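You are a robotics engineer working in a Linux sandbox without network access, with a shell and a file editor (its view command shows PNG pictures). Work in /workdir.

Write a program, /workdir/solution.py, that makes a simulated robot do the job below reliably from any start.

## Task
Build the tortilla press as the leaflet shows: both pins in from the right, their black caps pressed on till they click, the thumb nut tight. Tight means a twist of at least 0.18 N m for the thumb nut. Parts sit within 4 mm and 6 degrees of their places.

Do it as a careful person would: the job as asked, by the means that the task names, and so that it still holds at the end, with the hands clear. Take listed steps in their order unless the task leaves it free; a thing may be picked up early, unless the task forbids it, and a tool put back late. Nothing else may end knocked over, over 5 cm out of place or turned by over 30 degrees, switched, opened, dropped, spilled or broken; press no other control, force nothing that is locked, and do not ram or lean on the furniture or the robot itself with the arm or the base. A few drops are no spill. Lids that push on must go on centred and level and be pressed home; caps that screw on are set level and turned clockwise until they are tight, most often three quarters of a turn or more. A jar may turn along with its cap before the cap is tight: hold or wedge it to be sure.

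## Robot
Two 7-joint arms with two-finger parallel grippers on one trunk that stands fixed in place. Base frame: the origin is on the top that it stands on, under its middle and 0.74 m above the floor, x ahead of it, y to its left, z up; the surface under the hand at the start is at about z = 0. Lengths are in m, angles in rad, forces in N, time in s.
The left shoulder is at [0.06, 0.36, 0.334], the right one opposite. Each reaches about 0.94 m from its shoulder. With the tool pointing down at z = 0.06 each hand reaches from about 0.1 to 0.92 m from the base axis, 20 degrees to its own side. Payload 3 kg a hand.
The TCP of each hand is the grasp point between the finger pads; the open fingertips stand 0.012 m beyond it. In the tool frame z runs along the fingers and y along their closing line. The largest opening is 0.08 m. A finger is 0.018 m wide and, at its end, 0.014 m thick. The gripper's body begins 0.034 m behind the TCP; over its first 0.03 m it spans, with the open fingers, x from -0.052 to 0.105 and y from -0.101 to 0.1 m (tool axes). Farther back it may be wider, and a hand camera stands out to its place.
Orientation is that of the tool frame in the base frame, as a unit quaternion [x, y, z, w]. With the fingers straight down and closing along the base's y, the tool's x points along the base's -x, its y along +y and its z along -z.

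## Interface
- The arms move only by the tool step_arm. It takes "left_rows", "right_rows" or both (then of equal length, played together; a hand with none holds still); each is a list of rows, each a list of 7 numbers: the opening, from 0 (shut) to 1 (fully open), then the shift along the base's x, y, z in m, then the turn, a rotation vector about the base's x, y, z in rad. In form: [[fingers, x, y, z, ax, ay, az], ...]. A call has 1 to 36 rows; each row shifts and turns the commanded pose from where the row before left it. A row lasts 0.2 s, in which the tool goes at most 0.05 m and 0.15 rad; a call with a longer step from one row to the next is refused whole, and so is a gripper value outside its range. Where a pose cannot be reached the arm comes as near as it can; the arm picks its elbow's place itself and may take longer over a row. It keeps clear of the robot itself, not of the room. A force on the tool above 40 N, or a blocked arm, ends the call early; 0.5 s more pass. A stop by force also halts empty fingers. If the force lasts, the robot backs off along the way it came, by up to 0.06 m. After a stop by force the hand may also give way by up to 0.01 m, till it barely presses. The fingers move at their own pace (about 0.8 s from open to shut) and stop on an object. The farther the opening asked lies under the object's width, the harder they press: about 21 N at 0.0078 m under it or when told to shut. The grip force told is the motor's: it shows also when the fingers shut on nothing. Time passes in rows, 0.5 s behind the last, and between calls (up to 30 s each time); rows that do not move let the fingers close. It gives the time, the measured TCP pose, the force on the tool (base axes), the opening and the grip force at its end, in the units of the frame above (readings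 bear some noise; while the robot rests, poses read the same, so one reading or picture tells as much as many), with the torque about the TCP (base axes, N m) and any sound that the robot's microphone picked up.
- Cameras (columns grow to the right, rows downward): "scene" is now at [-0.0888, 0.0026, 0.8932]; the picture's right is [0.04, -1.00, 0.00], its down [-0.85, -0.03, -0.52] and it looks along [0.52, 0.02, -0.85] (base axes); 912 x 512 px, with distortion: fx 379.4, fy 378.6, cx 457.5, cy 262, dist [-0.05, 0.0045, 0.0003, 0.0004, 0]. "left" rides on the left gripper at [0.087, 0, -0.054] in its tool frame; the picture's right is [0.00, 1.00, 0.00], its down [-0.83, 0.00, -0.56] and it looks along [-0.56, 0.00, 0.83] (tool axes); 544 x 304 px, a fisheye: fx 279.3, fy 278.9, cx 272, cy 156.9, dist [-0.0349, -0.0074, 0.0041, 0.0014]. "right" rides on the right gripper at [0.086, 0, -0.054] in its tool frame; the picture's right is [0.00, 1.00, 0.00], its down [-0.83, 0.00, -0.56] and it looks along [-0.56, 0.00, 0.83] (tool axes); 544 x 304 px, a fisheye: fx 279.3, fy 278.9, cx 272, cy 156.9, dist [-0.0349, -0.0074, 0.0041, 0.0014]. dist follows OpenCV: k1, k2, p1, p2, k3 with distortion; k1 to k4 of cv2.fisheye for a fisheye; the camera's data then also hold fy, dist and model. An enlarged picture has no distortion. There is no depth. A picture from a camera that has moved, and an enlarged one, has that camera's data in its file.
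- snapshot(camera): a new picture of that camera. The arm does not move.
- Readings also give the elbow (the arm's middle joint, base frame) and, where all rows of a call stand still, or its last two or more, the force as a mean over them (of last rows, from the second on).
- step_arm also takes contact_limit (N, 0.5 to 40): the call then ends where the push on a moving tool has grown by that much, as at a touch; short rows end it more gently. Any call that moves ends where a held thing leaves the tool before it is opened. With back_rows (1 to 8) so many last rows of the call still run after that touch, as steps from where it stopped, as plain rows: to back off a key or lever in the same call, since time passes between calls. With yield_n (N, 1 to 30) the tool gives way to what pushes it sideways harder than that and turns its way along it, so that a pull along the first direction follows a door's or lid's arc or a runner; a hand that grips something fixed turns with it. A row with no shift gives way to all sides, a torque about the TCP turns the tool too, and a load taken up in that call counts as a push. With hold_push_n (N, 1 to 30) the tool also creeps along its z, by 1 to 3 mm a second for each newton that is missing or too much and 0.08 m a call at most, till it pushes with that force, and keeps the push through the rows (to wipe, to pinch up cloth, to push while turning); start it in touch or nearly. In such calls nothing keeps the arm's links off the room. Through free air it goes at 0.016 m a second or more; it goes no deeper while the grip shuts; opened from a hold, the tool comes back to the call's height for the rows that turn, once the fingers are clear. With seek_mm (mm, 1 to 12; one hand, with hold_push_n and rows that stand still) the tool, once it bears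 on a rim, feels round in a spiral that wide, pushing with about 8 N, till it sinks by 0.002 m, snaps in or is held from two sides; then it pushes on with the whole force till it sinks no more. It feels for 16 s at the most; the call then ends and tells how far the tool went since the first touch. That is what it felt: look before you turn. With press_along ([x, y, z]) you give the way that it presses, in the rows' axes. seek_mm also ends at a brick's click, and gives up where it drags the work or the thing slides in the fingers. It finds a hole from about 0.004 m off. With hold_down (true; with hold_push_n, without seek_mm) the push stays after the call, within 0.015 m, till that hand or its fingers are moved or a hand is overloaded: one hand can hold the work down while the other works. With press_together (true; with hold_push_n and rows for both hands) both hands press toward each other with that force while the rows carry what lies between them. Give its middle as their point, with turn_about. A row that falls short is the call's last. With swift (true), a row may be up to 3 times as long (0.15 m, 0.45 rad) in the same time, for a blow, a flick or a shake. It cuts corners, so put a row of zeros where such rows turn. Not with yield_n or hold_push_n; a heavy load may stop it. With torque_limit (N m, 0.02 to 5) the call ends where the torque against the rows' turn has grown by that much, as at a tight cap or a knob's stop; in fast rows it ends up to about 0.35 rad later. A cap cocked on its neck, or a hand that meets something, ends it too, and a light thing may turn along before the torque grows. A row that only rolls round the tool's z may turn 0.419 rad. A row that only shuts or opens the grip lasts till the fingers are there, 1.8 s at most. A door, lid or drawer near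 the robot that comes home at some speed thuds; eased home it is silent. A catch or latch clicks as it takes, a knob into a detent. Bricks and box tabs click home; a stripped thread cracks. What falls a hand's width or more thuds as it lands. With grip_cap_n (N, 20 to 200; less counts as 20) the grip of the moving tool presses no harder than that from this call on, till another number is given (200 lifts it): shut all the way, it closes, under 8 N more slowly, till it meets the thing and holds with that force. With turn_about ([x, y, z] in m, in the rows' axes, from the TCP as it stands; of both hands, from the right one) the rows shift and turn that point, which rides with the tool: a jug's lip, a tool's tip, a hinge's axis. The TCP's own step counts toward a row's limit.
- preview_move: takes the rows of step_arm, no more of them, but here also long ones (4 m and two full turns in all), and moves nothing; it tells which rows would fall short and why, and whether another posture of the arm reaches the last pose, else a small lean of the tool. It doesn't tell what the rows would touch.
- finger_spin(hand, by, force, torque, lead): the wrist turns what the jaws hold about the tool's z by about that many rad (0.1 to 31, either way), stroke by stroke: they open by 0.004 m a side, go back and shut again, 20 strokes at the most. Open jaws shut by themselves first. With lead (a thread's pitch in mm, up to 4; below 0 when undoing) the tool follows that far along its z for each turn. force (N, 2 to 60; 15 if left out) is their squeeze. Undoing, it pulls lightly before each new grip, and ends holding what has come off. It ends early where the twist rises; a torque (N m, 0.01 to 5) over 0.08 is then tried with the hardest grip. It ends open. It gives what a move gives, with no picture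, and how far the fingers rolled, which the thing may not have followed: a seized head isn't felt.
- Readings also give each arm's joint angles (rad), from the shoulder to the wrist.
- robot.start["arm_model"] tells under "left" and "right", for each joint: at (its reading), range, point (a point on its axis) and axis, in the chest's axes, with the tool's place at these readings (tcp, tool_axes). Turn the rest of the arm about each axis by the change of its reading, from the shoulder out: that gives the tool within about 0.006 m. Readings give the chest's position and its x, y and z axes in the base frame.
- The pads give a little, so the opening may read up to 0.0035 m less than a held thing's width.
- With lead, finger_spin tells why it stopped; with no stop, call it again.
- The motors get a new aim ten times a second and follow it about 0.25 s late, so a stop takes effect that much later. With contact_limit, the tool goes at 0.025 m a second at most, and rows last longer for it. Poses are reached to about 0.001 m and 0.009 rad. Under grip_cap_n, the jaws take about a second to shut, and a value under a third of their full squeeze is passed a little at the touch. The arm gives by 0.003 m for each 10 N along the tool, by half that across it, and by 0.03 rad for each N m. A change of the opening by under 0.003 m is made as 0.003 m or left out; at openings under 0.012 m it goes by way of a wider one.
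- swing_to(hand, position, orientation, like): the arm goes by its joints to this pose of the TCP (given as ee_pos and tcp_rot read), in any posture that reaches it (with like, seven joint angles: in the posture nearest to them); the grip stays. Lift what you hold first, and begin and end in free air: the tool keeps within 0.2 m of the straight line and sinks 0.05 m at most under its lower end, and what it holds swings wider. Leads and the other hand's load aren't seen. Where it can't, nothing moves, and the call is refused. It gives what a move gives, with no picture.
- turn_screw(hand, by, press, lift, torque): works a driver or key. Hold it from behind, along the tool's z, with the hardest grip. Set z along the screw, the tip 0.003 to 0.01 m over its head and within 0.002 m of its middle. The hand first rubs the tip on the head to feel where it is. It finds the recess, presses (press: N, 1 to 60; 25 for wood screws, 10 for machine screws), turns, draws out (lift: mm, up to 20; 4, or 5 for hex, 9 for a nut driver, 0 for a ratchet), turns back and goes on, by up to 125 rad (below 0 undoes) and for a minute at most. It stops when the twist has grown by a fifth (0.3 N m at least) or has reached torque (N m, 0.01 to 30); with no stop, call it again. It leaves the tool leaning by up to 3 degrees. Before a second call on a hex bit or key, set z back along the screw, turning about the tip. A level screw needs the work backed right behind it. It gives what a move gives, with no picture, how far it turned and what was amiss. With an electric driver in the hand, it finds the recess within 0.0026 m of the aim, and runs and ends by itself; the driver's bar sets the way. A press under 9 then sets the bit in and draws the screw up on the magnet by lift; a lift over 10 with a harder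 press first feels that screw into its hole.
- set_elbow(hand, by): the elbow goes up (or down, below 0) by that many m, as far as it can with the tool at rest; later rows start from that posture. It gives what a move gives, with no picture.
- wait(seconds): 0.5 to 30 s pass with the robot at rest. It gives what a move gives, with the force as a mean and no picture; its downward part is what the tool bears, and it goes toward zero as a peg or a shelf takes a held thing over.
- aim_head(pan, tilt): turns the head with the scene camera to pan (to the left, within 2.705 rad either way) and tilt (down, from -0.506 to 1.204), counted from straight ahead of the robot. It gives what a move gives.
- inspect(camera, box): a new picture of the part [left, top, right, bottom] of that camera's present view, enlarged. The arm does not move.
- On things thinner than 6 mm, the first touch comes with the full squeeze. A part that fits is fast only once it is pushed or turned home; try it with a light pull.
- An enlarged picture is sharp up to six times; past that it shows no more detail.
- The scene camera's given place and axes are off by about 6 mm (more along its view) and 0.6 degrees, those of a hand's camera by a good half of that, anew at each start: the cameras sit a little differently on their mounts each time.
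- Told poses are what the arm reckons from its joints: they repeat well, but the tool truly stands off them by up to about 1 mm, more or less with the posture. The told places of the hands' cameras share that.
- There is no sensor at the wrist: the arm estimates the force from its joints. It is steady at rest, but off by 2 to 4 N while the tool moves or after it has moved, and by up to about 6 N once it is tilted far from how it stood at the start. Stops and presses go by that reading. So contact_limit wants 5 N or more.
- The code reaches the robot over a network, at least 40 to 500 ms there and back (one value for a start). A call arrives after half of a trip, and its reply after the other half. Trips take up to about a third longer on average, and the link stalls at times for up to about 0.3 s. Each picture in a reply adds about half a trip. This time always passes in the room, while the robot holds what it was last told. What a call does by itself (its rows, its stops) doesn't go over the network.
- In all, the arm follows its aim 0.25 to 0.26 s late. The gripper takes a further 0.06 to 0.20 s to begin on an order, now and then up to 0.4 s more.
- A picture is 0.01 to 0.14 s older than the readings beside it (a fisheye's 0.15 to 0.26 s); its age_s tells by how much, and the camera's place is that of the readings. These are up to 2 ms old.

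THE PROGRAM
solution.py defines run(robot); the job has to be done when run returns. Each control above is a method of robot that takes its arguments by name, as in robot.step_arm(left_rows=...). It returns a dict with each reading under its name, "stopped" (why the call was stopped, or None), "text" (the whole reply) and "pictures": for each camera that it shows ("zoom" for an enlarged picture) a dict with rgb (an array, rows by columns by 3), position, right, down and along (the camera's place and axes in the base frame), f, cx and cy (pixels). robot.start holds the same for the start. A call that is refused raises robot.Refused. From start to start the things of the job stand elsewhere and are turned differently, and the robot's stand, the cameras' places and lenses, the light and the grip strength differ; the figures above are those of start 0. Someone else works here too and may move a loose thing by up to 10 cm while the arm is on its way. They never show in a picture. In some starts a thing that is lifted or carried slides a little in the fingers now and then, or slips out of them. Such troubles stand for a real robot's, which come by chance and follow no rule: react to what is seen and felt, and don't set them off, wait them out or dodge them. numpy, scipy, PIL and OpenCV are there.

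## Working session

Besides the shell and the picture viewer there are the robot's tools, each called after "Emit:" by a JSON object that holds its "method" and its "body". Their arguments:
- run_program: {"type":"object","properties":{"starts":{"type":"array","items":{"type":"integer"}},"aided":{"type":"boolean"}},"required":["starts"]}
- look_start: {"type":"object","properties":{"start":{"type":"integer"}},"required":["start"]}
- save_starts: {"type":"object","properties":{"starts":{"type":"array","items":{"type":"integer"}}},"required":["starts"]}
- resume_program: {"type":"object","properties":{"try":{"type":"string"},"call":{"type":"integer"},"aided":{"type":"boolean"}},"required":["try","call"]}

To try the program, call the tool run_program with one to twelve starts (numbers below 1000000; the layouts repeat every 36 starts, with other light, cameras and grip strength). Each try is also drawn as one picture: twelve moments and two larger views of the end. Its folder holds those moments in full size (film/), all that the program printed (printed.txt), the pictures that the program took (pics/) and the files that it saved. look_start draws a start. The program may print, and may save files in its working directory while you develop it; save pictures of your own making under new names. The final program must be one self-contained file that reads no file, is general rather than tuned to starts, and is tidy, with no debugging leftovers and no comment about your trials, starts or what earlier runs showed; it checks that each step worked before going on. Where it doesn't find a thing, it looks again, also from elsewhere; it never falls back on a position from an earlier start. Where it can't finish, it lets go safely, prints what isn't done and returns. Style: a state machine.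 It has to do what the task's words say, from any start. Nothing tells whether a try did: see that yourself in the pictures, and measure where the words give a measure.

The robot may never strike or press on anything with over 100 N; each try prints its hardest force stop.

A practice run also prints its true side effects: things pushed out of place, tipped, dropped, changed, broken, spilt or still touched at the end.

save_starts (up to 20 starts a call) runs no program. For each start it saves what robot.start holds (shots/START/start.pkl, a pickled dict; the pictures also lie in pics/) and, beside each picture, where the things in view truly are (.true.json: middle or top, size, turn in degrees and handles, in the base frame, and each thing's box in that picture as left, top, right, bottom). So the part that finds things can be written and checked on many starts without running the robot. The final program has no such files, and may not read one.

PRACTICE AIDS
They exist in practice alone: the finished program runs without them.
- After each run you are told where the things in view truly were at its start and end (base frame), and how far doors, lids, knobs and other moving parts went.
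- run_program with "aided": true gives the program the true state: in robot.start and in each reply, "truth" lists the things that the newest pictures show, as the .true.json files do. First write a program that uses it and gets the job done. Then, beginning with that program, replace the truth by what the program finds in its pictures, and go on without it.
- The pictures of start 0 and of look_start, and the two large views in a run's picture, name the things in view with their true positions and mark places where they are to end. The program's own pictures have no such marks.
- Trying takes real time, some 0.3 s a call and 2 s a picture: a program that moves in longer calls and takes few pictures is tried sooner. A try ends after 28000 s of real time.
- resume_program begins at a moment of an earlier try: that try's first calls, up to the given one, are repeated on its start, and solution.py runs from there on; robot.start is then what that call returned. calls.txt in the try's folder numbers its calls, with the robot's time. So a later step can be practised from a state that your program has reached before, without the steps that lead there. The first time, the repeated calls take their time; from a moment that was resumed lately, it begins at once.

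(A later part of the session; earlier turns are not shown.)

```bash
cd /workdir; cat src/90_job.py
```

```text
# ---------------------------------------------------------------- the job

ENTRY_GAP = 4 * MM
BRACING_RUN = 18 * MM
SEATED = 3.5 * MM
TOUCH = 8
LIGHT_TOUCH = 5
SEATING_PUSH = 12
CAP_PUSH = 32
NUT_TWIST = 0.18
SURE_TWIST = NUT_TWIST + 0.025
NUT_LEAD = 1.25 * MM
NUT_TRAVEL = 7.5 * MM
NUT_HOLD = 7.3 * MM
NUT_OPENING = 44 * MM
SWEEP = 50 * DEG
PATIENCE = 120
PARTS = [*PINS, TALL_POST, TALL_POST, PLATE, LEVER, BLOCK, GRIP, NUT, SHORT_POST, SHORT_POST, CAP, CAP, DOWEL, DOWEL]


class Job:
    """The state machine. Each state is a method that returns the next one.

    `placed` tells that the present part has been let go in the press, `secured` that a cap has clicked or the
    nut is tight. `risked` is a tool pose that will be shunned if trying it leads to trouble."""

    def __init__(self, robot):
        self.cell = Cell(robot)
        self.world, self.arm = self.cell.world, self.cell.right
        self.built, self.effort, self.retries = {}, 0, 0
        self.part = self.plan = self.seen = self.bracing = self.beside = self.wrench = self.risked = None
        self.surveyed = self.direct = self.placed = self.secured = False

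    def run(self):
        state = self.survey_table
        while state:
            state = self.advance(state)
        if len(self.built) < len(STEPS):
            print('Not done:', ', '.join(step.name for step in STEPS[len(self.built):]))

    def advance(self, state):
        self.effort += 1
        try:
            state = state()
        except Trouble as trouble:
            print('Trouble:', trouble)
            return self.recover if self.effort < 1.2 * PATIENCE else None
        return self.give_up if self.effort > PATIENCE and state in (self.choose, self.search, self.carry, self.verify) else state

    @property
    def step(self):
        return STEPS[len(self.built)]

    def loose(self):
        """The parts that would serve for the present step."""
        return [thing for thing in self.world.all(self.step.kind) if thing not in self.built.values()]

    def seat(self, step):
        """The step's site with the part all the way in, following the part that it goes into."""
        base = self.world.base.pose
        site = Site(base @ step.seat, base[:3, :3] @ step.way, step.run + ENTRY_GAP)
        if step.anchor:
            meant = base @ STEPS_BY_NAME[step.anchor].seat
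            mouth = site.mouth(step.kind)
            shift = apply(self.built[step.anchor].pose @ inverse(meant), mouth) - mouth
            site = site._replace(pose=shifted(site.pose, shift - site.way * (shift @ site.way)))
        return site

    def goal(self):
        """The site where the fingers are to let go of the present part."""
        site, short = self.seat(self.step), self.step.short
        return site._replace(pose=shifted(site.pose, -site.way * short), run=site.run - short)

    # -------- finding and taking a part

    def survey_table(self):
        self.effort += PATIENCE // 4
        hunt(self.cell, PARTS, survey(self.cell))
        for thing in self.world.things:
            if thing.kind.holds:
                thing.pose = self.world.at_rest(thing, 3 * MM)
        self.surveyed, self.effort = True, 0
        return self.choose

    def choose(self):
        """Choose a part for the present step, and plan its way."""
        known, site, plans = self.part in self.loose(), self.goal(), []
        parts = [self.part] if known else sorted(self.loose(), key=lambda part: distance(part.pose, site.pose))
        self.plan_bracing()
        for part in parts:
            if all(plan.cost > EASY_COST for plan, _ in plans) and (plan := plan_move(self.cell, part, site, self.beside)):
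                plans.append((plan, part))
        if not plans:
            self.part = parts[0] if parts else None
            return self.drag if known else self.search
        self.plan, self.part = min(plans, key=lambda pair: pair[0].cost)
        self.arm, self.seen, self.direct, self.retries = self.plan.arm, self.part.pose, self.plan.site is site, 0
        return self.approach

    def approach(self):
        """Come over the part and look at it from two heights."""
        arm, part, pick = self.arm, self.part, self.plan.pick
        arm.other.park()
        arm.grip(pick.opening)
        self.risked = pick.tool
        arm.travel(pick.empty, backed(pick.tool, HOVER))
        stance, views = Estimate(), []
        for height in (HOVER, HOVER / 2):
            if views:
                arm.exits = [arm.aim]
                arm.go(backed(part.pose @ inverse(self.seen) @ pick.tool, height))
            views.append(arm.look(around(part.corners, 8 * MM), stance))
            if not resight(self.world, part, views):
                self.world.misses.append(part.position)
                raise Trouble(f'the {self.step.name} is not where it was')
            change = step_between(self.seen, part.pose)
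            if np.linalg.norm(change[:3]) > 4 * MM or np.linalg.norm(change[3:]) > 7 * DEG:
                self.risked = None
                arm.withdraw()
                return self.choose
        return self.grasp

    def grasp(self):
        arm, part, plan = self.arm, self.part, self.plan
        change = part.pose @ inverse(self.seen)
        tool = change @ plan.pick.tool
        if distance(arm.aim, backed(tool, HOVER / 2)) > MM:
            arm.go(backed(tool, HOVER / 2))
        arm.move(tool, contact_limit=TOUCH, settle=3)
        if distance(arm.pose, tool) > 2.5 * MM:
            raise Trouble(f'the hand did not get to the {self.step.name}')
        if plan.origin.askew:
            arm.grip(plan.grasp.width + 2 * MM)
        arm.grip(0)
        if not -4 * MM < arm.width - plan.grasp.width < 3 * MM:
            raise Trouble(f'the fingers did not get hold of the {self.step.name}')
        part.pose = as_gripped(part.pose, arm.pose @ inverse(tool) @ change @ plan.origin.pose, arm.pose)
        arm.hold(part)
        self.risked, arm.exits = None, [plan.origin.above @ arm.aim]
        if plan.origin.way[2] > -0.9:
            arm.exits.insert(0, plan.origin.entry @ arm.aim)
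        arm.withdraw()
        return self.carry

    def drag(self):
        """Draw a part that the fingers cannot get round into the open."""
        plan = plan_drag(self.cell, self.part)
        if not plan:
            self.effort += PATIENCE // 6
            raise Trouble(f'there is no way to take the {self.step.name}')
        arm, visit, shift = plan
        self.arm, self.risked = arm, visit.tool
        arm.other.park()
        self.come_behind(arm, visit, 6 * MM * Z - shift)
        arm.move(shifted(arm.aim, -10 * MM * Z), 2 * MM, contact_limit=LIGHT_TOUCH)
        arm.move(shifted(arm.aim, -1.6 * MM * Z))
        arm.move(shifted(arm.aim, shift), 4 * MM, contact_limit=2 * TOUCH)
        self.part.pose, self.risked = shifted(self.part.pose, shift), None
        arm.aim, arm.exits = arm.pose, [backed(arm.pose, HOVER)]
        arm.withdraw()
        return self.search

    # -------- putting it in

    def look_at_load(self, mouth=None):
        """Check how the part sits in the fingers; gives the hand's view, which also takes in the mouth."""
        arm, part = self.arm, self.part
        points = np.r_[part.corners, part.corners - 20 * MM * Z if mouth is None else around(mouth[None], 45 * MM)]
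        view = arm.look(around(points, 5 * MM))
        if not sight_load(arm, view):
            raise Trouble(f'the {self.step.name} is not seen in the fingers')
        return view

    def place_as_held(self, site, beside=None):
        """How the hand can bring its load to the site, or None."""
        held = Grasp(inverse(self.arm.load.grasp), self.plan.grasp.width, 0, None)
        return Access(self.cell, self.part, site, [held], beside, 2 * MM).best(self.arm)

    def go_over(self, site, place):
        self.plan, self.risked = self.plan._replace(site=site, place=place), place.tool
        self.arm.travel(place.loaded, site.above @ place.tool)
        self.risked = None

    def carry(self):
        self.look_at_load()
        if not (contact(self.arm)[:, 2] < 9 * MM).any():
            return self.lower
        self.plan_bracing()
        site, beside = (self.goal(), self.beside) if self.direct else (self.plan.site, None)
        place = self.place_as_held(site, beside)
        if not place:
            return self.set_aside
        self.go_over(site, place)
        return self.lay_down if not self.direct else self.brace if beside else self.line_up

    def set_aside(self):
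        """Take the part to a lay-by, to be grasped anew."""
        self.arm.other.park()
        options = [(site, place) for site in lay_bys(self.world, self.part)
                   for place in [self.place_as_held(site)] if place]
        if not options:
            return self.lower
        self.go_over(*min(options, key=lambda option: option[1].cost))
        return self.lay_down

    def lower(self):
        """Put the part down on whatever is under it."""
        arm = self.arm
        arm.exits = [arm.aim]
        arm.move(shifted(arm.aim, -Z * self.part.corners[:, 2].min()), contact_limit=LIGHT_TOUCH)
        arm.load = None
        arm.grip(arm.width + 8 * MM)
        arm.withdraw()
        return self.search

    def tool_for(self, site):
        """The pose of the tool in which its load is at the site."""
        return self.part.kind.matched(site.pose, self.part.pose) @ inverse(self.arm.load.grasp)

    def lay_down(self):
        arm, site = self.arm, self.plan.site
        sight_load(arm, arm.look(around(self.part.corners, 15 * MM)))
        tool, arm.exits = self.tool_for(site), [arm.aim]
        arm.go(site.above @ tool, settle=0)
        arm.move(shifted(tool, -Z * 0.5 * MM), contact_limit=TOUCH, settle=2)
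        self.let_go()
        return self.choose

    def line_up(self):
        """Bring the part before its hole, measuring it against the press."""
        arm, step, views = self.arm, self.step, []
        arm.exits = [arm.aim]
        for _ in range(3):
            views = views[:1] + [self.look_at_load(self.goal().mouth(step.kind))]
            head = witness(self.cell)
            if register(self.world, views, head, arm if step.kind is LEVER else None) < PLAIN:
                return self.find_press
            if step.anchor and self.confirm_built(step.anchor, [*views, head]) < PLAIN and step.kind in (GRIP, NUT):
                self.risked = self.plan.place.tool
                raise Trouble(f'the {step.anchor} is not seen in its place')
            views[-1].screen = Solids.join([views[-1].screen, self.part.solids])
            site = self.goal()
            tool = site.entry @ self.tool_for(site)
            change = distance(arm.aim, tool)
            if change > 0.3 * MM:
                arm.go(tool)
            if change < 1.5 * MM:
                break
        self.plan = self.plan._replace(site=site)
        return self.insert

    def still_to_go(self, site):
        return (site.pose[:3, 3] - self.part.position) @ site.way

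    def insert(self):
        """Bring the part home. Only a touch may come on the lever's stud: a push would lift the tall posts out."""
        arm, site, kind = self.arm, self.plan.site, self.step.kind
        arm.exits.insert(0, arm.aim)
        self.cell.sounds = ''
        home = shifted(arm.aim, site.way * (self.still_to_go(site) + 0.5 * MM))
        touch, enough = CAP_PUSH / 2 if kind is CAP else TOUCH, self.step.run / 2 if kind in PEGGED else SEATED
        if kind is PLATE:
            self.lead_plate()
        arm.move(home, 5 * MM, 2, contact_limit=touch)
        if self.still_to_go(site) > enough and kind in (*PINS, CAP):
            arm.go(shifted(arm.aim, -site.way * ENTRY_GAP))
            if kind is CAP:
                self.back_pin()
            arm.move(home, 5 * MM, 2, contact_limit=touch)
        if self.still_to_go(site) > enough and kind in PEGGED:
            arm.move(home, 2.5 * MM, 2, contact_limit=SEATING_PUSH)
        if self.still_to_go(site) > enough and kind in PEGGED:
            arm.feel_in(site.way, SEATING_PUSH)
            arm.exits[0] = shifted(arm.aim, site.way * (self.still_to_go(site) - site.run))
        if self.still_to_go(site) > enough or arm.empty:
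            raise Trouble(f'the {self.step.name} does not go in')
        if kind is CAP:
            self.press_cap()
        elif kind is GRIP:
            self.centre_lever()
        self.placed = True
        self.let_go()
        if kind is GRIP:
            self.part.pose = self.seat(self.step).pose
        return self.push_pin if kind in PINS else self.verify

    def lead_plate(self):
        """Ease the plate's tongue in between the short posts: one edge first, then the other beside it."""
        arm, underside = self.arm, self.part.pose @ placed(0, 0, -10)
        tool = inverse(underside) @ arm.aim
        for y, z, roll in ((2.5, 1, 0), (2.5, -4.5, 5), (-1.2, -4.5, 5), (-1.2, -11, 0)):
            if arm.move(underside @ placed(-2.5, y, z, turn(X * roll * DEG)) @ tool, 3 * MM, 1, contact_limit=TOUCH):
                raise Trouble('the plate catches on a post')

    def centre_lever(self):
        """The lever and its posts have play: lead its end to its proper place by the part on its stud."""
        arm, lever = self.arm, self.built['lever']
        shift = ((self.world.base.pose @ self.step.seat)[:3, 3] - self.part.position) * (1, 1, 0)
        if np.linalg.norm(shift) > MM:
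            arm.move(shifted(arm.aim, shift), 2 * MM, 2, contact_limit=TOUCH)
            lever.pose = self.world.base.pose @ STEPS_BY_NAME['lever'].seat

    def let_go(self):
        arm = self.arm
        arm.load, arm.exits = None, [backed(arm.aim, HOVER)]
        arm.grip(self.plan.place.opening)
        arm.withdraw()

    # -------- pins, caps and the nut

    def behind(self, arm, thing, run, pose):
        """How the arm can set its shut fingertips against the head of a pin at that pose, coming from `run` away."""
        visit = Access(self.cell, thing, Site(pose, -pose[:3, 2], run), presses_of(thing.kind)).best(arm)
        if not visit:
            raise Trouble(f'the {arm.name} hand cannot get behind the {thing.kind.name}')
        return visit

    def come_behind(self, arm, visit, back):
        """Shut the fingers and bring them to that shift from where they are to press."""
        arm.grip(0)
        arm.travel(visit.loaded, shifted(visit.tool, back + RISE * Z))
        arm.exits = [arm.aim]
        arm.go(shifted(visit.tool, back))

    def push_pin(self):
        arm, pin, seat = self.arm, self.part, self.seat(self.step)
        run = self.still_to_go(seat) + 2 * ENTRY_GAP
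        visit = self.behind(arm, pin, run, seat.pose)
        self.come_behind(arm, visit, -seat.way * run)
        arm.move(shifted(visit.tool, seat.way * 2 * MM), 5 * MM, 2, contact_limit=TOUCH)
        pin.pose = shifted(seat.pose, seat.way * min(step_between(visit.tool, arm.pose)[:3] @ seat.way, 0))
        arm.exits = [backed(shifted(arm.aim, -seat.way * 10 * MM), HOVER / 2)]
        arm.withdraw()
        return self.verify

    def plan_bracing(self):
        """While a cap is pressed on, the left hand is to back its pin."""
        self.beside = None
        if self.step.kind is CAP:
            seat = self.seat(STEPS_BY_NAME[self.step.anchor])
            self.bracing = self.behind(self.cell.left, self.built[self.step.anchor], BRACING_RUN, seat.pose)
            self.beside = self.cell.left.solids_at(self.bracing.empty, self.bracing.tool, 0)

    def brace(self):
        arm, way = self.cell.left, self.seat(self.step).way
        self.come_behind(arm, self.bracing, way * BRACING_RUN)
        arm.exits.insert(0, arm.aim)
        self.back_pin()
        return self.line_up

    def back_pin(self):
        """Set the left fingertips against the head of the pin, pushing it home if it has come out."""
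        arm = self.cell.left
        arm.move(self.bracing.tool, 5 * MM, 2, contact_limit=TOUCH)
        if distance(arm.pose, self.bracing.tool) > SEATED:
            raise Trouble(f'the {self.step.anchor} cannot be pushed home')

    def press_cap(self):
        """Squeeze cap and pin between the hands, little by little, until the cap snaps on."""
        cell, way, strokes = self.cell, self.plan.site.way, 0
        while 'snap' not in cell.sounds and -self.arm.force @ way < CAP_PUSH and strokes < 12:
            cell.squeeze(way * 2 * MM)
            strokes += 1
        self.secured = 'snap' in cell.sounds
        cell.squeeze(-way * (2 * strokes + 1) * MM)
        cell.left.withdraw()
        if not self.secured:
            raise Trouble(f'the {self.step.name} does not click')

    def reach_nut(self):
        """Come over the nut, upright and closing across the lever, with the most room to roll."""
        arm, seat = self.arm, self.world.base.pose @ self.step.seat
        tools = np.array([shifted(seat @ twin @ spin(Y, np.pi), NUT_HOLD * Z) for twin in (np.eye(4), HALF_TURNS[2])])
        arm.grip(NUT_OPENING)
        postures, strains = arm.postures(backed(tools, HOVER), arm.obstacles())
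        best = (np.abs(postures[:, 6] - arm.model.middle[6]) + 9 * np.isinf(strains)).argmin()
        arm.travel(postures[best], backed(tools[best], HOVER))
        self.wrench, arm.exits = tools[best], [arm.aim]
        return self.centre_nut if self.secured else self.screw_nut

    def stroke(self, height, start, end):
        """Take hold of the nut, roll it clockwise and let go; gives the twist that the fingers bore at the end."""
        arm, tool = self.arm, backed(self.wrench, height)
        arm.go(tool @ spin(Z, start), settle=0)
        arm.grip(0)
        self.placed = arm.width > NUT.holds[0].width - 3 * MM
        if not self.placed or arm.move(tool @ spin(Z, end), settle=2):
            raise Trouble('the thumb nut has left the fingers')
        twist = arm.twist
        arm.grip(NUT_OPENING)
        return twist - arm.twist

    def screw_nut(self):
        """Run the nut most of the way down in long strokes."""
        top = min(self.still_to_go(self.seat(self.step)), NUT_TRAVEL)
        for height in np.arange(top, NUT_LEAD, -NUT_LEAD * SWEEP / np.pi):
            self.stroke(height, -SWEEP, SWEEP)
        self.part.pose = self.world.base.pose @ self.step.seat
        return self.tighten_nut

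    def tighten_nut(self):
        """Go on in short strokes, by turns to either side, till the nut has borne the twist more than once.
        The strokes end at ever different angles to the nut's flats."""
        twists, resisted = np.zeros(0), 0
        while (twists > SURE_TWIST).sum() < 3 and resisted < 14 and len(twists) < 80:
            end = SWEEP - len(twists) % 2 * 60 * DEG - len(twists) * 11 % 30 * DEG
            twists = np.r_[twists, self.stroke(0, end - (20 if resisted > 1 else 35) * DEG, end)]
            resisted = (twists > NUT_TWIST / 2).sum()
        self.secured = resisted > 2 and (twists.max() > SURE_TWIST or self.spin_nut())
        if self.secured:
            return self.centre_nut
        self.effort += PATIENCE // 5
        if resisted < 5:
            return self.upend_nut
        raise Trouble('the thumb nut does not get tight')

    def spin_nut(self):
        """Let the wrist try the twist with its hardest grip; tells whether the nut bore it."""
        arm = self.arm
        arm.go(self.wrench)
        stopped = arm.command('finger_spin', hand=arm.name, by=2, force=60, torque=SURE_TWIST)
        arm.aim = arm.pose
        return 'torque asked for' in str(stopped)

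    def upend_nut(self):
        """A nut that spins freely has not taken the thread: it is to go on the other way up."""
        self.arm.withdraw()
        self.part.pose, self.placed = self.part.pose @ HALF_TURNS[0], False
        return self.choose

    def centre_nut(self):
        """The lever and its posts have play: set them right by closing on the nut, lengthwise and crosswise."""
        arm = self.arm
        roll = arm.model.solve(self.wrench, arm.posture)[0][0, 6] - arm.model.middle[6]
        for angle in -np.sign(roll) * np.pi / 2, 0:
            arm.go(self.wrench @ spin(Z, angle))
            arm.grip(0)
            arm.grip(NUT_OPENING)
        arm.withdraw()
        return self.verify

    # -------- checking

    def likely_poses(self, step, merit):
        """Where a part that was put into the press may sit: within the play that it has, or part of the way in."""
        seat = self.seat(step)
        shifts = [0 * X, -2 * seat.way, 2 * seat.way, -4 * seat.way, 3 * X, -3 * X, 3 * Y, -3 * Y]
        if step.name not in self.built:
            proud = [-seat.way * length for length in np.arange(6, seat.run / MM, 3)]
            shifts += sorted(proud, key=lambda shift: merit(shifted(seat.pose, shift * MM)))[-2:]
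            depth = self.still_to_go(seat) / MM
            shifts.sort(key=lambda shift: abs(shift @ seat.way + depth) > max(depth / 2, 4.5))
        swung = [seat.pose @ placed(x - 104, 0, 0, turn(Z * yaw * DEG)) @ placed(104, 0, 0)
                 for x in (0, 3, -3) for yaw in np.arange(-6, 6.1, 0.5) if step.kind is LEVER]
        return sorted(swung, key=merit)[:-4:-1] + [shifted(seat.pose, shift * MM) for shift in shifts]

    def confirm_built(self, name, views):
        """Fit a part that should be in its place; gives how well the views show it."""
        step, part = STEPS_BY_NAME[name], self.built.get(name, self.part)
        screen, seat, fits = self.world.solids(part), self.seat(step).pose, []
        for pose in self.likely_poses(step, lambda pose: promise(Thing(part.kind, pose), views, screen)):
            guess = Thing(part.kind, pose).believe(np.array([1, 1, 0.4]) * MM, np.array([0.4, 0.4, 1.5]) * DEG)
            guess.score = confirm(guess, views, screen, [3, 2, 1.5, 1, 0.7]) - 15 * min(distance(pose, seat), 5 * MM)
            fits.append(guess)
            if guess.score > SURE:
                break
        best = max(fits, key=lambda guess: guess.score)
        part.pose = best.pose if best.score > PLAIN else seat
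        return best.score

    def in_place(self):
        step = self.step
        off, askew = step.kind.misfit(self.part.pose, self.seat(step).pose)
        if step.kind is CAP and not self.secured:
            return False
        if step.kind is NUT:
            off = distance(self.part.pose, self.world.base.pose @ step.seat) * self.secured
        return off < SEATED and askew < 4 * DEG if step.kind is not PLATE else off + 0.04 * askew < 2.6 * MM

    def verify(self):
        """See where the part has come to sit; while that leaves a doubt, look from other sides."""
        arm, part, step, views, sightings = self.arm, self.part, self.step, [], [(PLAIN, self.part.pose)]
        for _ in range(3):
            if views:
                arm.stand_to_see(part.position, 0.17 + part.kind.radius, None, 35 * DEG, [part], views)
            views.append(arm.look(around(part.corners, 35 * MM)))
            pair = [views[-1], witness(self.cell)]
            if register(self.world, pair[:1], pair[1]) < PLAIN:
                return self.find_press
            if step.anchor:
                self.confirm_built(step.anchor, pair)
            sightings.append((self.confirm_built(step.name, pair), part.pose))
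            if sightings[-1][0] > PLAIN and self.in_place():
                return self.reach_nut if step.kind is NUT and not self.secured else self.tick_off
        score, part.pose = max(sightings, key=lambda sighting: sighting[0])
        print(f'The {step.name} is not seen in its place')
        if self.secured and (step.kind is CAP or score <= PLAIN):
            return self.tick_off
        if score > PLAIN and step.kind in (*PINS, NUT):
            return self.reach_nut if step.kind is NUT else self.push_pin
        self.placed = False
        return self.choose if score > PLAIN else self.search

    def tick_off(self):
        self.built[self.step.name] = self.part
        self.world.base.riders.append(self.part)
        self.placed = self.secured = False
        self.effort = 0
        return self.choose if len(self.built) < len(STEPS) else self.finish

    def finish(self):
        self.cell.park()

    # -------- when something has gone wrong

    def recover(self):
        """Get the hands into free air, and go on from what has become of the part."""
        arm, part = self.arm, self.part
        if arm.load and arm.empty:
            arm.load = self.risked = None
            part.pose = shifted(part.pose, Z * (self.world.level_under(part) - part.corners[:, 2].min()))
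            self.placed = self.secured or distance(part.pose, self.goal().pose) < self.goal().run + RISE
        if self.risked is not None:
            self.cell.shunned.append(self.risked)
        self.risked = None
        if not arm.load and arm.opening == 0 and not arm.empty:
            arm.grip(arm.width + 8 * MM)
        arm.other.withdraw()
        if arm.load and self.secured:
            self.placed = True
            self.let_go()
        arm.withdraw()
        if self.effort > PATIENCE:
            return self.give_up
        if arm.load:
            self.retries += 1
            return self.carry if self.retries % 3 else self.set_aside
        return self.verify if self.placed else self.search if self.surveyed else self.survey_table

    def search(self):
        """Look for the present part afresh."""
        others = [thing for thing in self.loose() if thing is not self.part]
        if self.part in self.loose():
            seek(self.cell, self.part)
        elif not others:
            hunt(self.cell, [self.step.kind], scene_views(self.cell))
        self.part = next((thing for thing in self.loose() if thing not in others), None)
        if not self.loose():
            self.effort += PATIENCE // 3
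            raise Trouble(f'the {self.step.name} is not to be found')
        return self.choose

    def find_press(self):
        print('The press is not where it was')
        for arm in (self.arm.other, self.arm):
            arm.withdraw()
        seek_press(self.cell)
        self.effort += PATIENCE // 12
        return self.carry if self.arm.load else self.verify

    def give_up(self):
        return self.set_aside if self.arm.load else self.finish


def run(robot):
    Job(robot).run()
```

```bash
cd /workdir; cat src/70_grasps.py
```

```text
# ---------------------------------------------------------------- planning how to take and to place

PAD_MIDDLE = 3.5 * MM
PAD = np.mgrid[-7.5:8, 0:1, -3.5:11].reshape(3, -1).T * MM
HAND_CORNERS = np.concatenate(HAND.hulls + [FINGER.hulls[0] * (1, 0, 1)])
HAND_PROBES = np.concatenate(HAND.hulls + [HAND.skin[::17, 0]])
FINGER_PROBES = np.concatenate(FINGER.hulls)
LENS = 0.087, 0, -0.054
HOVER = 60 * MM
RISE = 40 * MM
GOOD_GAP = 18 * MM
LAY_BY_COST, EASY_COST, FAIR_COST, DEAD_END = 1.5, 4.5, 12, 50
DRAG = 35 * MM

Grasp = namedtuple('Grasp', 'tool width cost family')
Visit = namedtuple('Visit', 'cost tool opening empty loaded')
Plan = namedtuple('Plan', 'cost arm grasp origin pick site place')


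class Site(namedtuple('Site', 'pose way run tilt askew', defaults=(-Z, 4 * MM, 92 * DEG, 0.0))):
    """Where a thing is taken or put: it comes in along `way` over the last `run`, and the hand may lean by `tilt`
    at the most. A thing that lies `askew` to that pose by some angle is turned into it by the closing fingers."""

    @property
    def entry(self):
        return frame(-self.way * self.run)

    @property
    def above(self):
        return frame(Z * RISE) @ self.entry

    def mouth(self, kind):
        """Where the thing's leading end is as it begins to go in."""
        lead = (kind.corners @ self.pose[:3, :3].T @ self.way).max()
        return self.pose[:3, 3] + self.way * (lead - self.run)


def backed(tool, length):
    """The tool pose drawn back along the fingers."""
    return tool @ frame(-Z * length)


def as_gripped(pose, meant, tool):
    """What becomes of a thing's pose as the fingers shut: along their closing line they bring it to the one meant."""
    closing, pivot, turning = tool[:3, 1], apply(tool, PAD_MIDDLE * Z), step_between(pose, meant)[3:]
    pose = frame(pivot, turn(turning - closing * (turning @ closing))) @ frame(-pivot) @ pose
    return shifted(pose, closing * (step_between(pose, meant)[:3] @ closing))


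def tool_axes(closing, approach):
    return np.array([np.cross(closing, approach), closing, approach]).T


@cache
def grasps_of(kind, spares):
    """Every way to take such a thing: the tool's pose in its frame, its width there, and a demerit."""
    grasps = []
    for number, hold in enumerate(hold for hold in kind.holds if spares or not hold.spare):
        signs = (1,) if kind.turned or len(kind.twins) > 1 and not hold.axis[2] else (1, -1)
        pitches = (0,) if kind.turned and hold.axis[2] else range(0, 360, 10)
        length = np.linalg.norm(hold.slide)
        slides = np.linspace(-1, 1, 2 * int(np.ceil(length / (12 * MM))) + 1) * (length > 0)
        for sign, pitch, slide, depth in itertools.product(signs, pitches, slides, np.arange(0, 10, 1.5) * MM):
            closing = sign * hold.axis
            approach = turn(closing * pitch * DEG) @ (-X if closing[2] else -Z)
            tool = frame(hold.aim + slide * hold.slide - (PAD_MIDDLE + depth) * approach, tool_axes(closing, approach))
            touch = PAD[hold.covers(apply(tool, PAD))]
            span = np.linalg.norm(np.ptp(touch, axis=0)) if len(touch) else 0
            if span > 6.5 * MM:
                crowding = max(1 - kind.shape.solids.distances(apply(tool, [LENS])).min() / (30 * MM), 0)
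                cost = 2 * max(1 - span / (15 * MM), 0) + depth / (16 * MM) + slide ** 2 * length / (50 * MM)
                end_on = kind.turned * max(1 - np.arccos(abs(unit(apply(tool, LENS))[2])) / (30 * DEG), 0)
                cost += 3 * crowding + 2 * end_on + hold.spare
                grasps.append(Grasp(tool, hold.width, cost, (number, sign, pitch, round(slide * length / 0.03))))
    tools, solids = np.array([grasp.tool for grasp in grasps]), kind.shape.solids
    clear = HAND.cloud.gaps(tools, solids, GOOD_GAP) > 4 * MM
    for finger in range(2):
        poses = np.array([grasp.tool @ finger_poses(grasp.width + 2 * MM)[finger] for grasp in grasps])
        clear &= FINGER.cloud.gaps(poses, solids, MM) > 0.5 * MM
    return [grasp for grasp, ok in zip(grasps, clear) if ok]


def presses_of(kind):
    """Ways to set the edge of the shut fingertips against the upper end of a turned thing."""
    end = frame(Z * kind.corners[:, 2].max())
    return [Grasp(end @ frame(rotation=tool_axes(side * Y, turn(Y * lean * DEG) @ X)) @ placed(-9 * side, 0, -12),
                  0.0, abs(lean - 30) / 20, (lean, side)) for lean in (20, 30, 40, 50) for side in (1, -1)]


def least_gaps(shape, paths, solids):
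    """For each of several paths (columns) the least room round the shape at any of their poses (rows)."""
    paths = np.array(paths)
    return shape.cloud.gaps(paths.reshape(-1, 4, 4), solids, GOOD_GAP).reshape(paths.shape[:2]).min(0)


class Field:
    """Rough distances to some solids, laid out round a point for quick lookups."""

    PITCH, SIZE = 3 * MM, np.array([150, 150, 100])

    def __init__(self, solids, point):
        self.low = np.r_[point[:2] - self.PITCH * self.SIZE[:2] / 2, -2 * self.PITCH]
        self.distances = np.full(self.SIZE, GOOD_GAP, np.float32)
        for i, (pose, half) in enumerate(zip(solids.poses, solids.halves)):
            reach = np.abs(pose[:3, :3]) @ half + GOOD_GAP
            box = tuple(slice(a, b + 1) for a, b in zip(*self.cells(pose[:3, 3] + np.array([-reach, reach]))))
            points = np.moveaxis(np.mgrid[box], 0, -1) * self.PITCH + self.low
            near = solids.pick([i]).distances(points.reshape(-1, 3)).reshape(points.shape[:3])
            self.distances[box] = np.minimum(self.distances[box], near)

    def cells(self, points):
        return np.clip((points - self.low) / self.PITCH + 0.5, 0, self.SIZE - 1).astype(np.int32)

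    def gaps(self, poses, probes):
        """The least distance of the probes (shared, or a set for each pose) at each pose."""
        cells = self.cells(probes @ poses[:, :3, :3].transpose(0, 2, 1) + poses[:, None, :3, 3])
        return self.distances[cells[..., 0], cells[..., 1], cells[..., 2]].min(1)


class Access:
    """How a hand can stand at a site, for each grasp (rows) and each equal turn of the thing (columns).

    The other arm counts as parked unless its solids are given; `leeway` is taken off the room that is asked for."""

    def __init__(self, cell, thing, site, grasps, beside=None, leeway=0.0):
        self.cell, self.site, self.grasps, self.beside, self.leeway = cell, site, grasps, beside, leeway
        self.room, self.mouth = cell.world.obstacles(thing), site.mouth(thing.kind)
        self.turns = thing.kind.levelled(site.pose) @ thing.kind.symmetries
        self.holds = np.array([grasp.tool for grasp in grasps])
        self.visits, self.refusals = {}, Counter()

    @cached_property
    def leans(self):
        """What the lean of the hand costs; infinite where it's too much or the hand is under the table."""
        heights = (self.turns[:, 2] @ self.holds).reshape(-1, 4)
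        tilts = np.arccos(np.clip(-heights[:, 2], -1, 1))
        lowest = (heights[:, :3] @ HAND_CORNERS.T).min(1) + heights[:, 3]
        possible = (tilts < self.site.tilt) & (lowest > 0.5 * MM - self.leeway)
        return np.where(possible, 0.7 * tilts ** 2 + 2 * np.abs(heights[:, 1]), np.inf).reshape(len(self.holds), -1)

    @cached_property
    def hopes(self):
        """Rough costs: those of the lean and of the room round the hand."""
        field = Field(Solids.join([self.room, self.cell.keep_out]), self.site.pose[:3, 3])
        hopes = self.leans.copy()
        for index, grasp in enumerate(self.grasps):
            possible = np.isfinite(hopes[index])
            if possible.any():
                tools = self.turns[possible] @ grasp.tool
                fingers = np.concatenate([apply(pose, FINGER_PROBES) for pose in finger_poses(grasp.width + 4 * MM)])
                palm = field.gaps(tools, HAND_PROBES)
                free = (palm > -self.leeway) & (field.gaps(tools, fingers) > -MM - self.leeway)
                hopes[index, possible] += np.where(free, self.palm_cost(palm), np.inf)
        return hopes

    @staticmethod
    def palm_cost(gaps):
        return 1.2 * (1 - gaps / GOOD_GAP) + 1.5 * np.maximum(1 - gaps / (6 * MM), 0)

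    def visit(self, arm, index):
        """The best way for this arm to stand there with that grasp, or None."""
        family = arm, self.grasps[index].family
        if (arm, index) not in self.visits and self.refusals[family] < 4:
            tools, costs, openings = self.fitting(arm, index)
            visit = self.visits[arm, index] = self.reaching(arm, tools, costs, openings) if len(tools) else None
            self.refusals[family] += 0 if visit else 2 if len(tools) else 0.5
        return self.visits.get((arm, index))

    def best(self, arm):
        """The best way for this arm to stand there with any of the grasps, or None."""
        visits = [visit._replace(cost=visit.cost + grasp.cost) for index, grasp in enumerate(self.grasps)
                  for visit in [self.visit(arm, index)] if visit]
        return min(visits, key=lambda visit: visit.cost, default=None)

    def obstacles(self, arm):
        return Solids.join([self.room, self.beside or arm.other.parked])

    def fitting(self, arm, index):
        """The tool poses for that grasp in which the hand has room to come and go, their costs and openings."""
        grasp, site = self.grasps[index], self.site
        chosen = np.argsort(self.hopes[index])[:min(np.isfinite(self.hopes[index]).sum(), 24)]
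        chosen = chosen[arm.model.may_reach(self.turns[chosen] @ grasp.tool)]
        tools, costs = self.turns[chosen] @ grasp.tool, self.leans[index, chosen]
        for shunned in self.cell.shunned:
            costs = costs + 3 * ((np.linalg.norm(tools[:, :3, 3] - shunned[:3, 3], axis=1) < 25 * MM)
                                 & (np.einsum('nij,ij->n', tools[:, :3, :3], shunned[:3, :3]) > 2.8))
        solids = Solids.join([self.obstacles(arm), self.cell.keep_out])
        empty = [backed(tools, HOVER * share) for share in (0, 0.2, 0.5, 1)]
        loaded = [(frame() + site.entry) / 2 @ tools, site.entry @ tools,
                  (site.entry + site.above) / 2 @ tools, site.above @ tools]
        palm = least_gaps(HAND, empty + loaded, solids)
        shut = least_gaps(FINGER, [path @ finger for path in loaded for finger in finger_poses(grasp.width)], solids)
        openings = grasp.width + (np.array([16, 10, 6]) + 15 * site.askew) * MM * (grasp.width > 0)
        gaps = np.array([least_gaps(FINGER, [path @ finger for path in empty[:3] for finger in finger_poses(opening)],
                                    solids) for opening in openings])
        free = (np.minimum(gaps, shut) > 0.8 * MM - self.leeway) & (palm > 1.8 * MM - self.leeway)
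        tight = np.where(free, np.maximum(1 - gaps / (4 * MM), 0), np.inf) + [[0], [0.2], [0.6]]
        keep = free.any(0)
        return tools[keep], (costs + self.palm_cost(palm) + tight.min(0))[keep], openings[tight.argmin(0)][keep]

    def reaching(self, arm, tools, costs, openings):
        """The best of the tool poses that the arm can reach and come to, or None."""
        room, above = self.obstacles(arm), self.site.above @ tools
        postures, strains = arm.postures(tools, room)
        ends = []
        for poses in (backed(tools, HOVER), above):
            end, reached = arm.model.solve(poses, postures, 8)
            strains = np.maximum(strains, np.where(reached, arm.strain(end, room), np.inf))
            ends.append(end)
        trespass = 12 * np.maximum(-arm.side * tools[:, 1, 3] - 0.15, 0)
        costs = costs + strains + trespass + [not arm.camera.sees(pose, self.mouth, room) for pose in above]
        best = costs.argmin()
        if np.isinf(costs[best]):
            return None
        return Visit(costs[best], tools[best], openings[best], ends[0][best], ends[1][best])


def plan_transfer(start, end):
    """The best grasp that serves at both sites, or None."""
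    grasps, best, found = start.grasps, None, 0
    hopes = [grasp.cost for grasp in grasps] + start.hopes.min(1) + end.hopes.min(1)
    arms = start.cell.arms_for((start.site.pose + end.site.pose)[:3, 3] / 2)
    for index in np.argsort(hopes):
        if np.isinf(hopes[index]) or best and (found > 8 or hopes[index] > best.cost - 0.5):
            break
        for arm in arms:
            pick = start.visit(arm, index)
            place = pick and end.visit(arm, index)
            if place:
                plan = Plan(grasps[index].cost + pick.cost + place.cost, arm, grasps[index],
                            start.site, pick, end.site, place)
                best, found = min(best or plan, plan, key=lambda p: p.cost), found + 1
                if plan.cost < hopes[index] + 1.5:
                    break
    return best


def free_spots(world, thing, radius):
    """Level places with room for a thing of that radius: on each surface the best toward either side."""
    others = [other for other in world.things if other is not thing]
    rims = np.concatenate([apply(other.pose, other.shape.edges[:, 0]) for other in others])
    skin = np.concatenate([apply(other.pose, other.shape.skin[:, 0]) for other in others])
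    grid = np.mgrid[0.34:0.7:0.005, -0.3:0.3:0.005, 0:1].reshape(3, -1).T
    solids = Solids.join([other.solids for other in others])
    tops = solids.poses[:, 2, 3] + solids.halves[:, 2]
    covered = (np.abs(solids.local(grid)[..., :2]) < solids.halves[:, None, :2]).all(2)
    firm = (solids.poses[:, 2, 2] > 0.999) & (solids.halves[:, :2].min(1) > 14.5 * MM)
    grid[:, 2] = (covered * (tops * firm)[:, None]).max(0)
    for seat in world.seats(TALL_POST) + world.seats(DOWEL):
        grid = grid[np.linalg.norm(grid[:, :2] - seat[:2, 3], axis=1) > 0.04]
    spots = {}
    for level in np.unique(grid[grid[:, 2] < 0.08, 2]):
        points = grid[grid[:, 2] == level]
        rim, wall = (cKDTree(things[:, :2]).query(points[:, :2])[0]
                     for things in (rims[rims[:, 2] > level - MM], skin[skin[:, 2] > level + 2 * MM]))
        for side in (-1, 1):
            merits = np.minimum(wall, 0.07) - 0.3 * np.linalg.norm(points[:, :2] - (0.5, 0.2 * side), axis=1)
            merits[(rim < min(radius + 4 * MM, 0.05)) | (wall < radius + 12 * MM)] = -np.inf
            if np.isfinite(merits.max()):
                spots[level, merits.argmax()] = points[merits.argmax()]
    return list(spots.values())


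def lay_bys(world, thing):
    """Sites where the thing could be put down for a while."""
    kind = thing.kind
    for up in kind.rests:
        rolls = kind.turned and not up[2]
        radius = np.linalg.norm(np.cross(kind.corners, up), axis=1).max() + 15 * MM * rolls
        for spot in free_spots(world, thing, radius):
            if np.linalg.norm(spot[:2] - thing.position[:2]) > 20 * MM:
                for yaw in (0,) if kind.turned and up[2] else (0, 90, 180, 270):
                    yield Site(kind.resting(up, spot, yaw * DEG))


def origin_of(world, thing):
    """The site where a thing lies; out of a seat it has to be drawn some way."""
    base = world.base.pose
    for step in STEPS:
        if step.kind is thing.kind and distance(base @ step.seat, thing.pose) < 12 * MM:
            return Site(thing.pose, base[:3, :3] @ step.way, step.run + 4 * MM)
    seated = any(distance(seat, thing.pose) < 20 * MM for seat in world.seats(thing.kind))
    return Site(thing.pose, run=22 * MM) if seated else Site(thing.pose)


def skewed_origins(world, thing):
    """Sites at which the closing fingers would turn the thing: laid flat if it leans, tipped if it's small."""
    origin, kind, up = origin_of(world, thing), thing.kind, thing.pose[2, :3]
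    face = np.round(up / np.abs(up).max() * 0.6)
    if not kind.turned and 8 * DEG < angle_between(face, up) < 30 * DEG:
        yield origin._replace(pose=thing.pose @ frame(rotation=turn_onto(face, up)), askew=angle_between(face, up))
    if kind.radius < 35 * MM and origin.run < 5 * MM:
        top = frame(thing.position + Z * max(thing.corners[:, 2].max() - thing.position[2] - 5 * MM, 0))
        for angle, heading in itertools.product(np.array([14, 28]) * DEG, np.arange(0, 360, 45) * DEG):
            tipping = top @ spin(turn(Z * heading) @ X, angle) @ inverse(top)
            yield origin._replace(pose=tipping @ thing.pose, askew=angle)


def touches_on(thing, way, lean):
    """Ways to set the shut fingertips on top of a thing, as tool poses with their demerits and families:
    upright near its middle, or else leaning along the way, anywhere."""
    skin = apply(thing.pose, thing.shape.skin[:, 0])
    long_axis = thing.pose[:3, :3] @ thing.kind.axis * thing.kind.radius
    shifts = [way * aside * MM for aside in (0, 4, 7)] + [long_axis * share for share in (-0.8, -0.5, 0.5, 0.8) if lean]
    tips = np.concatenate([apply(finger, FINGER.hulls[0]) for finger in finger_poses(0)])
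    for (number, shift), yaw in itertools.product(enumerate(shifts), range(0, 360, 15)):
        spot, rotation = thing.position + shift, turn(np.cross(Z, way) * lean) @ turn(Z * yaw * DEG) @ turn(Y * np.pi)
        spot[2] = skin[np.linalg.norm((skin - spot)[:, :2], axis=1) < 12 * MM, 2].max(initial=0)
        turned = tips @ rotation.T
        yield frame(spot - turned[turned[:, 2] < turned[:, 2].min() + 2 * MM].mean(0), rotation), number / 2, (yaw, number)


def plan_drag(cell, thing):
    """How shut fingertips, set on top of a thing, can draw it out of a tight spot; None if there's no way."""
    pose, skin = thing.kind.levelled(thing.pose), apply(thing.pose, thing.shape.skin[:, 0])
    solids = Solids.join([cell.world.solids(thing)] + [arm.model.column for arm in cell.arms])
    tops = solids.poses[:, 2, 3] + (np.abs(solids.poses[:, 2, :3]) * solids.halves).sum(1)
    under = (solids.distances(skin - 2 * MM * Z).min(1) < -MM) & (tops < thing.position[2])
    walls = solids.pick((tops > skin[:, 2].min() + 3 * MM) & ~under)
    ways = np.array([turn(Z * angle * DEG) @ X for angle in range(0, 360, 15)])
    gaps = np.array([thing.shape.cloud.gaps(np.array([shifted(thing.pose, way * DRAG * share) for way in ways]),
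                                            walls, DRAG) for share in (0, 0.2, 0.6, 1)])
    merits = gaps.sum(0) + cell.random.uniform(0, 5 * MM, len(ways))
    merits -= np.maximum(np.abs(thing.position[:2] + DRAG * ways[:, :2] - (0.48, 0)) - (0.2, 0.42), 0).sum(1)
    for lean, index in itertools.product(np.array([0, 30, 45, 60]) * DEG, np.argsort(-merits)[:6]):
        if gaps[:, index].min() > min(gaps[0, index], 0) - MM:
            way = ways[index]
            touches = [Grasp(inverse(pose) @ tool, 0.0, *rest) for tool, *rest in touches_on(thing, way, lean)]
            access = Access(cell, thing, Site(shifted(pose, way * DRAG), way, DRAG, lean + 20 * DEG), touches)
            for arm in cell.arms_for(thing.position):
                if visit := access.best(arm):
                    return arm, visit, way * DRAG
    return None


def plan_from(cell, thing, origin, site, beside, spares):
    """How to bring the thing to the site, or else to a lay-by from where it's easier; None if there's no way."""
    grasps = grasps_of(thing.kind, spares)
    demerits = np.array([grasp.cost for grasp in grasps])
    start, end = Access(cell, thing, origin, grasps), Access(cell, thing, site, grasps, beside)
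    best = plan_transfer(start, end)
    if best and best.cost < EASY_COST or np.isinf(start.hopes).all():
        return best

    def hope(stop):
        return sum((demerits + stop.leans.min(1) + access.hopes.min(1)).min() for access in (start, end))

    stops = [Access(cell, thing, lay_by, grasps) for lay_by in lay_bys(cell.world, thing)]
    found = 0
    for stop in sorted(stops, key=hope):
        if found > 3 or hope(stop) + LAY_BY_COST >= (best.cost if best else np.inf):
            break
        first = plan_transfer(start, stop)
        second = first and plan_transfer(stop, end)
        if first:
            cost = max(first.cost, second.cost) + 0.3 * min(first.cost, second.cost) if second else first.cost + DEAD_END
            plan = first._replace(cost=cost + LAY_BY_COST)
            best, found = min(best or plan, plan, key=lambda p: p.cost), found + bool(second)
    return best


def plan_move(cell, thing, site, beside=None):
    """The best way to bring the thing to the site, with unusual grasps only where the usual ones won't do."""
    origin, best = origin_of(cell.world, thing), None
    options = [(origin, False), (origin, True), *((skewed, False) for skewed in skewed_origins(cell.world, thing))]
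    for start, spares in options:
        if best and best.cost < FAIR_COST:
            break
        if plan := plan_from(cell, thing, start, site, beside, spares):
            plan = plan._replace(cost=plan.cost + 4 * start.askew)
            best = min(best or plan, plan, key=lambda p: p.cost)
    return best
```

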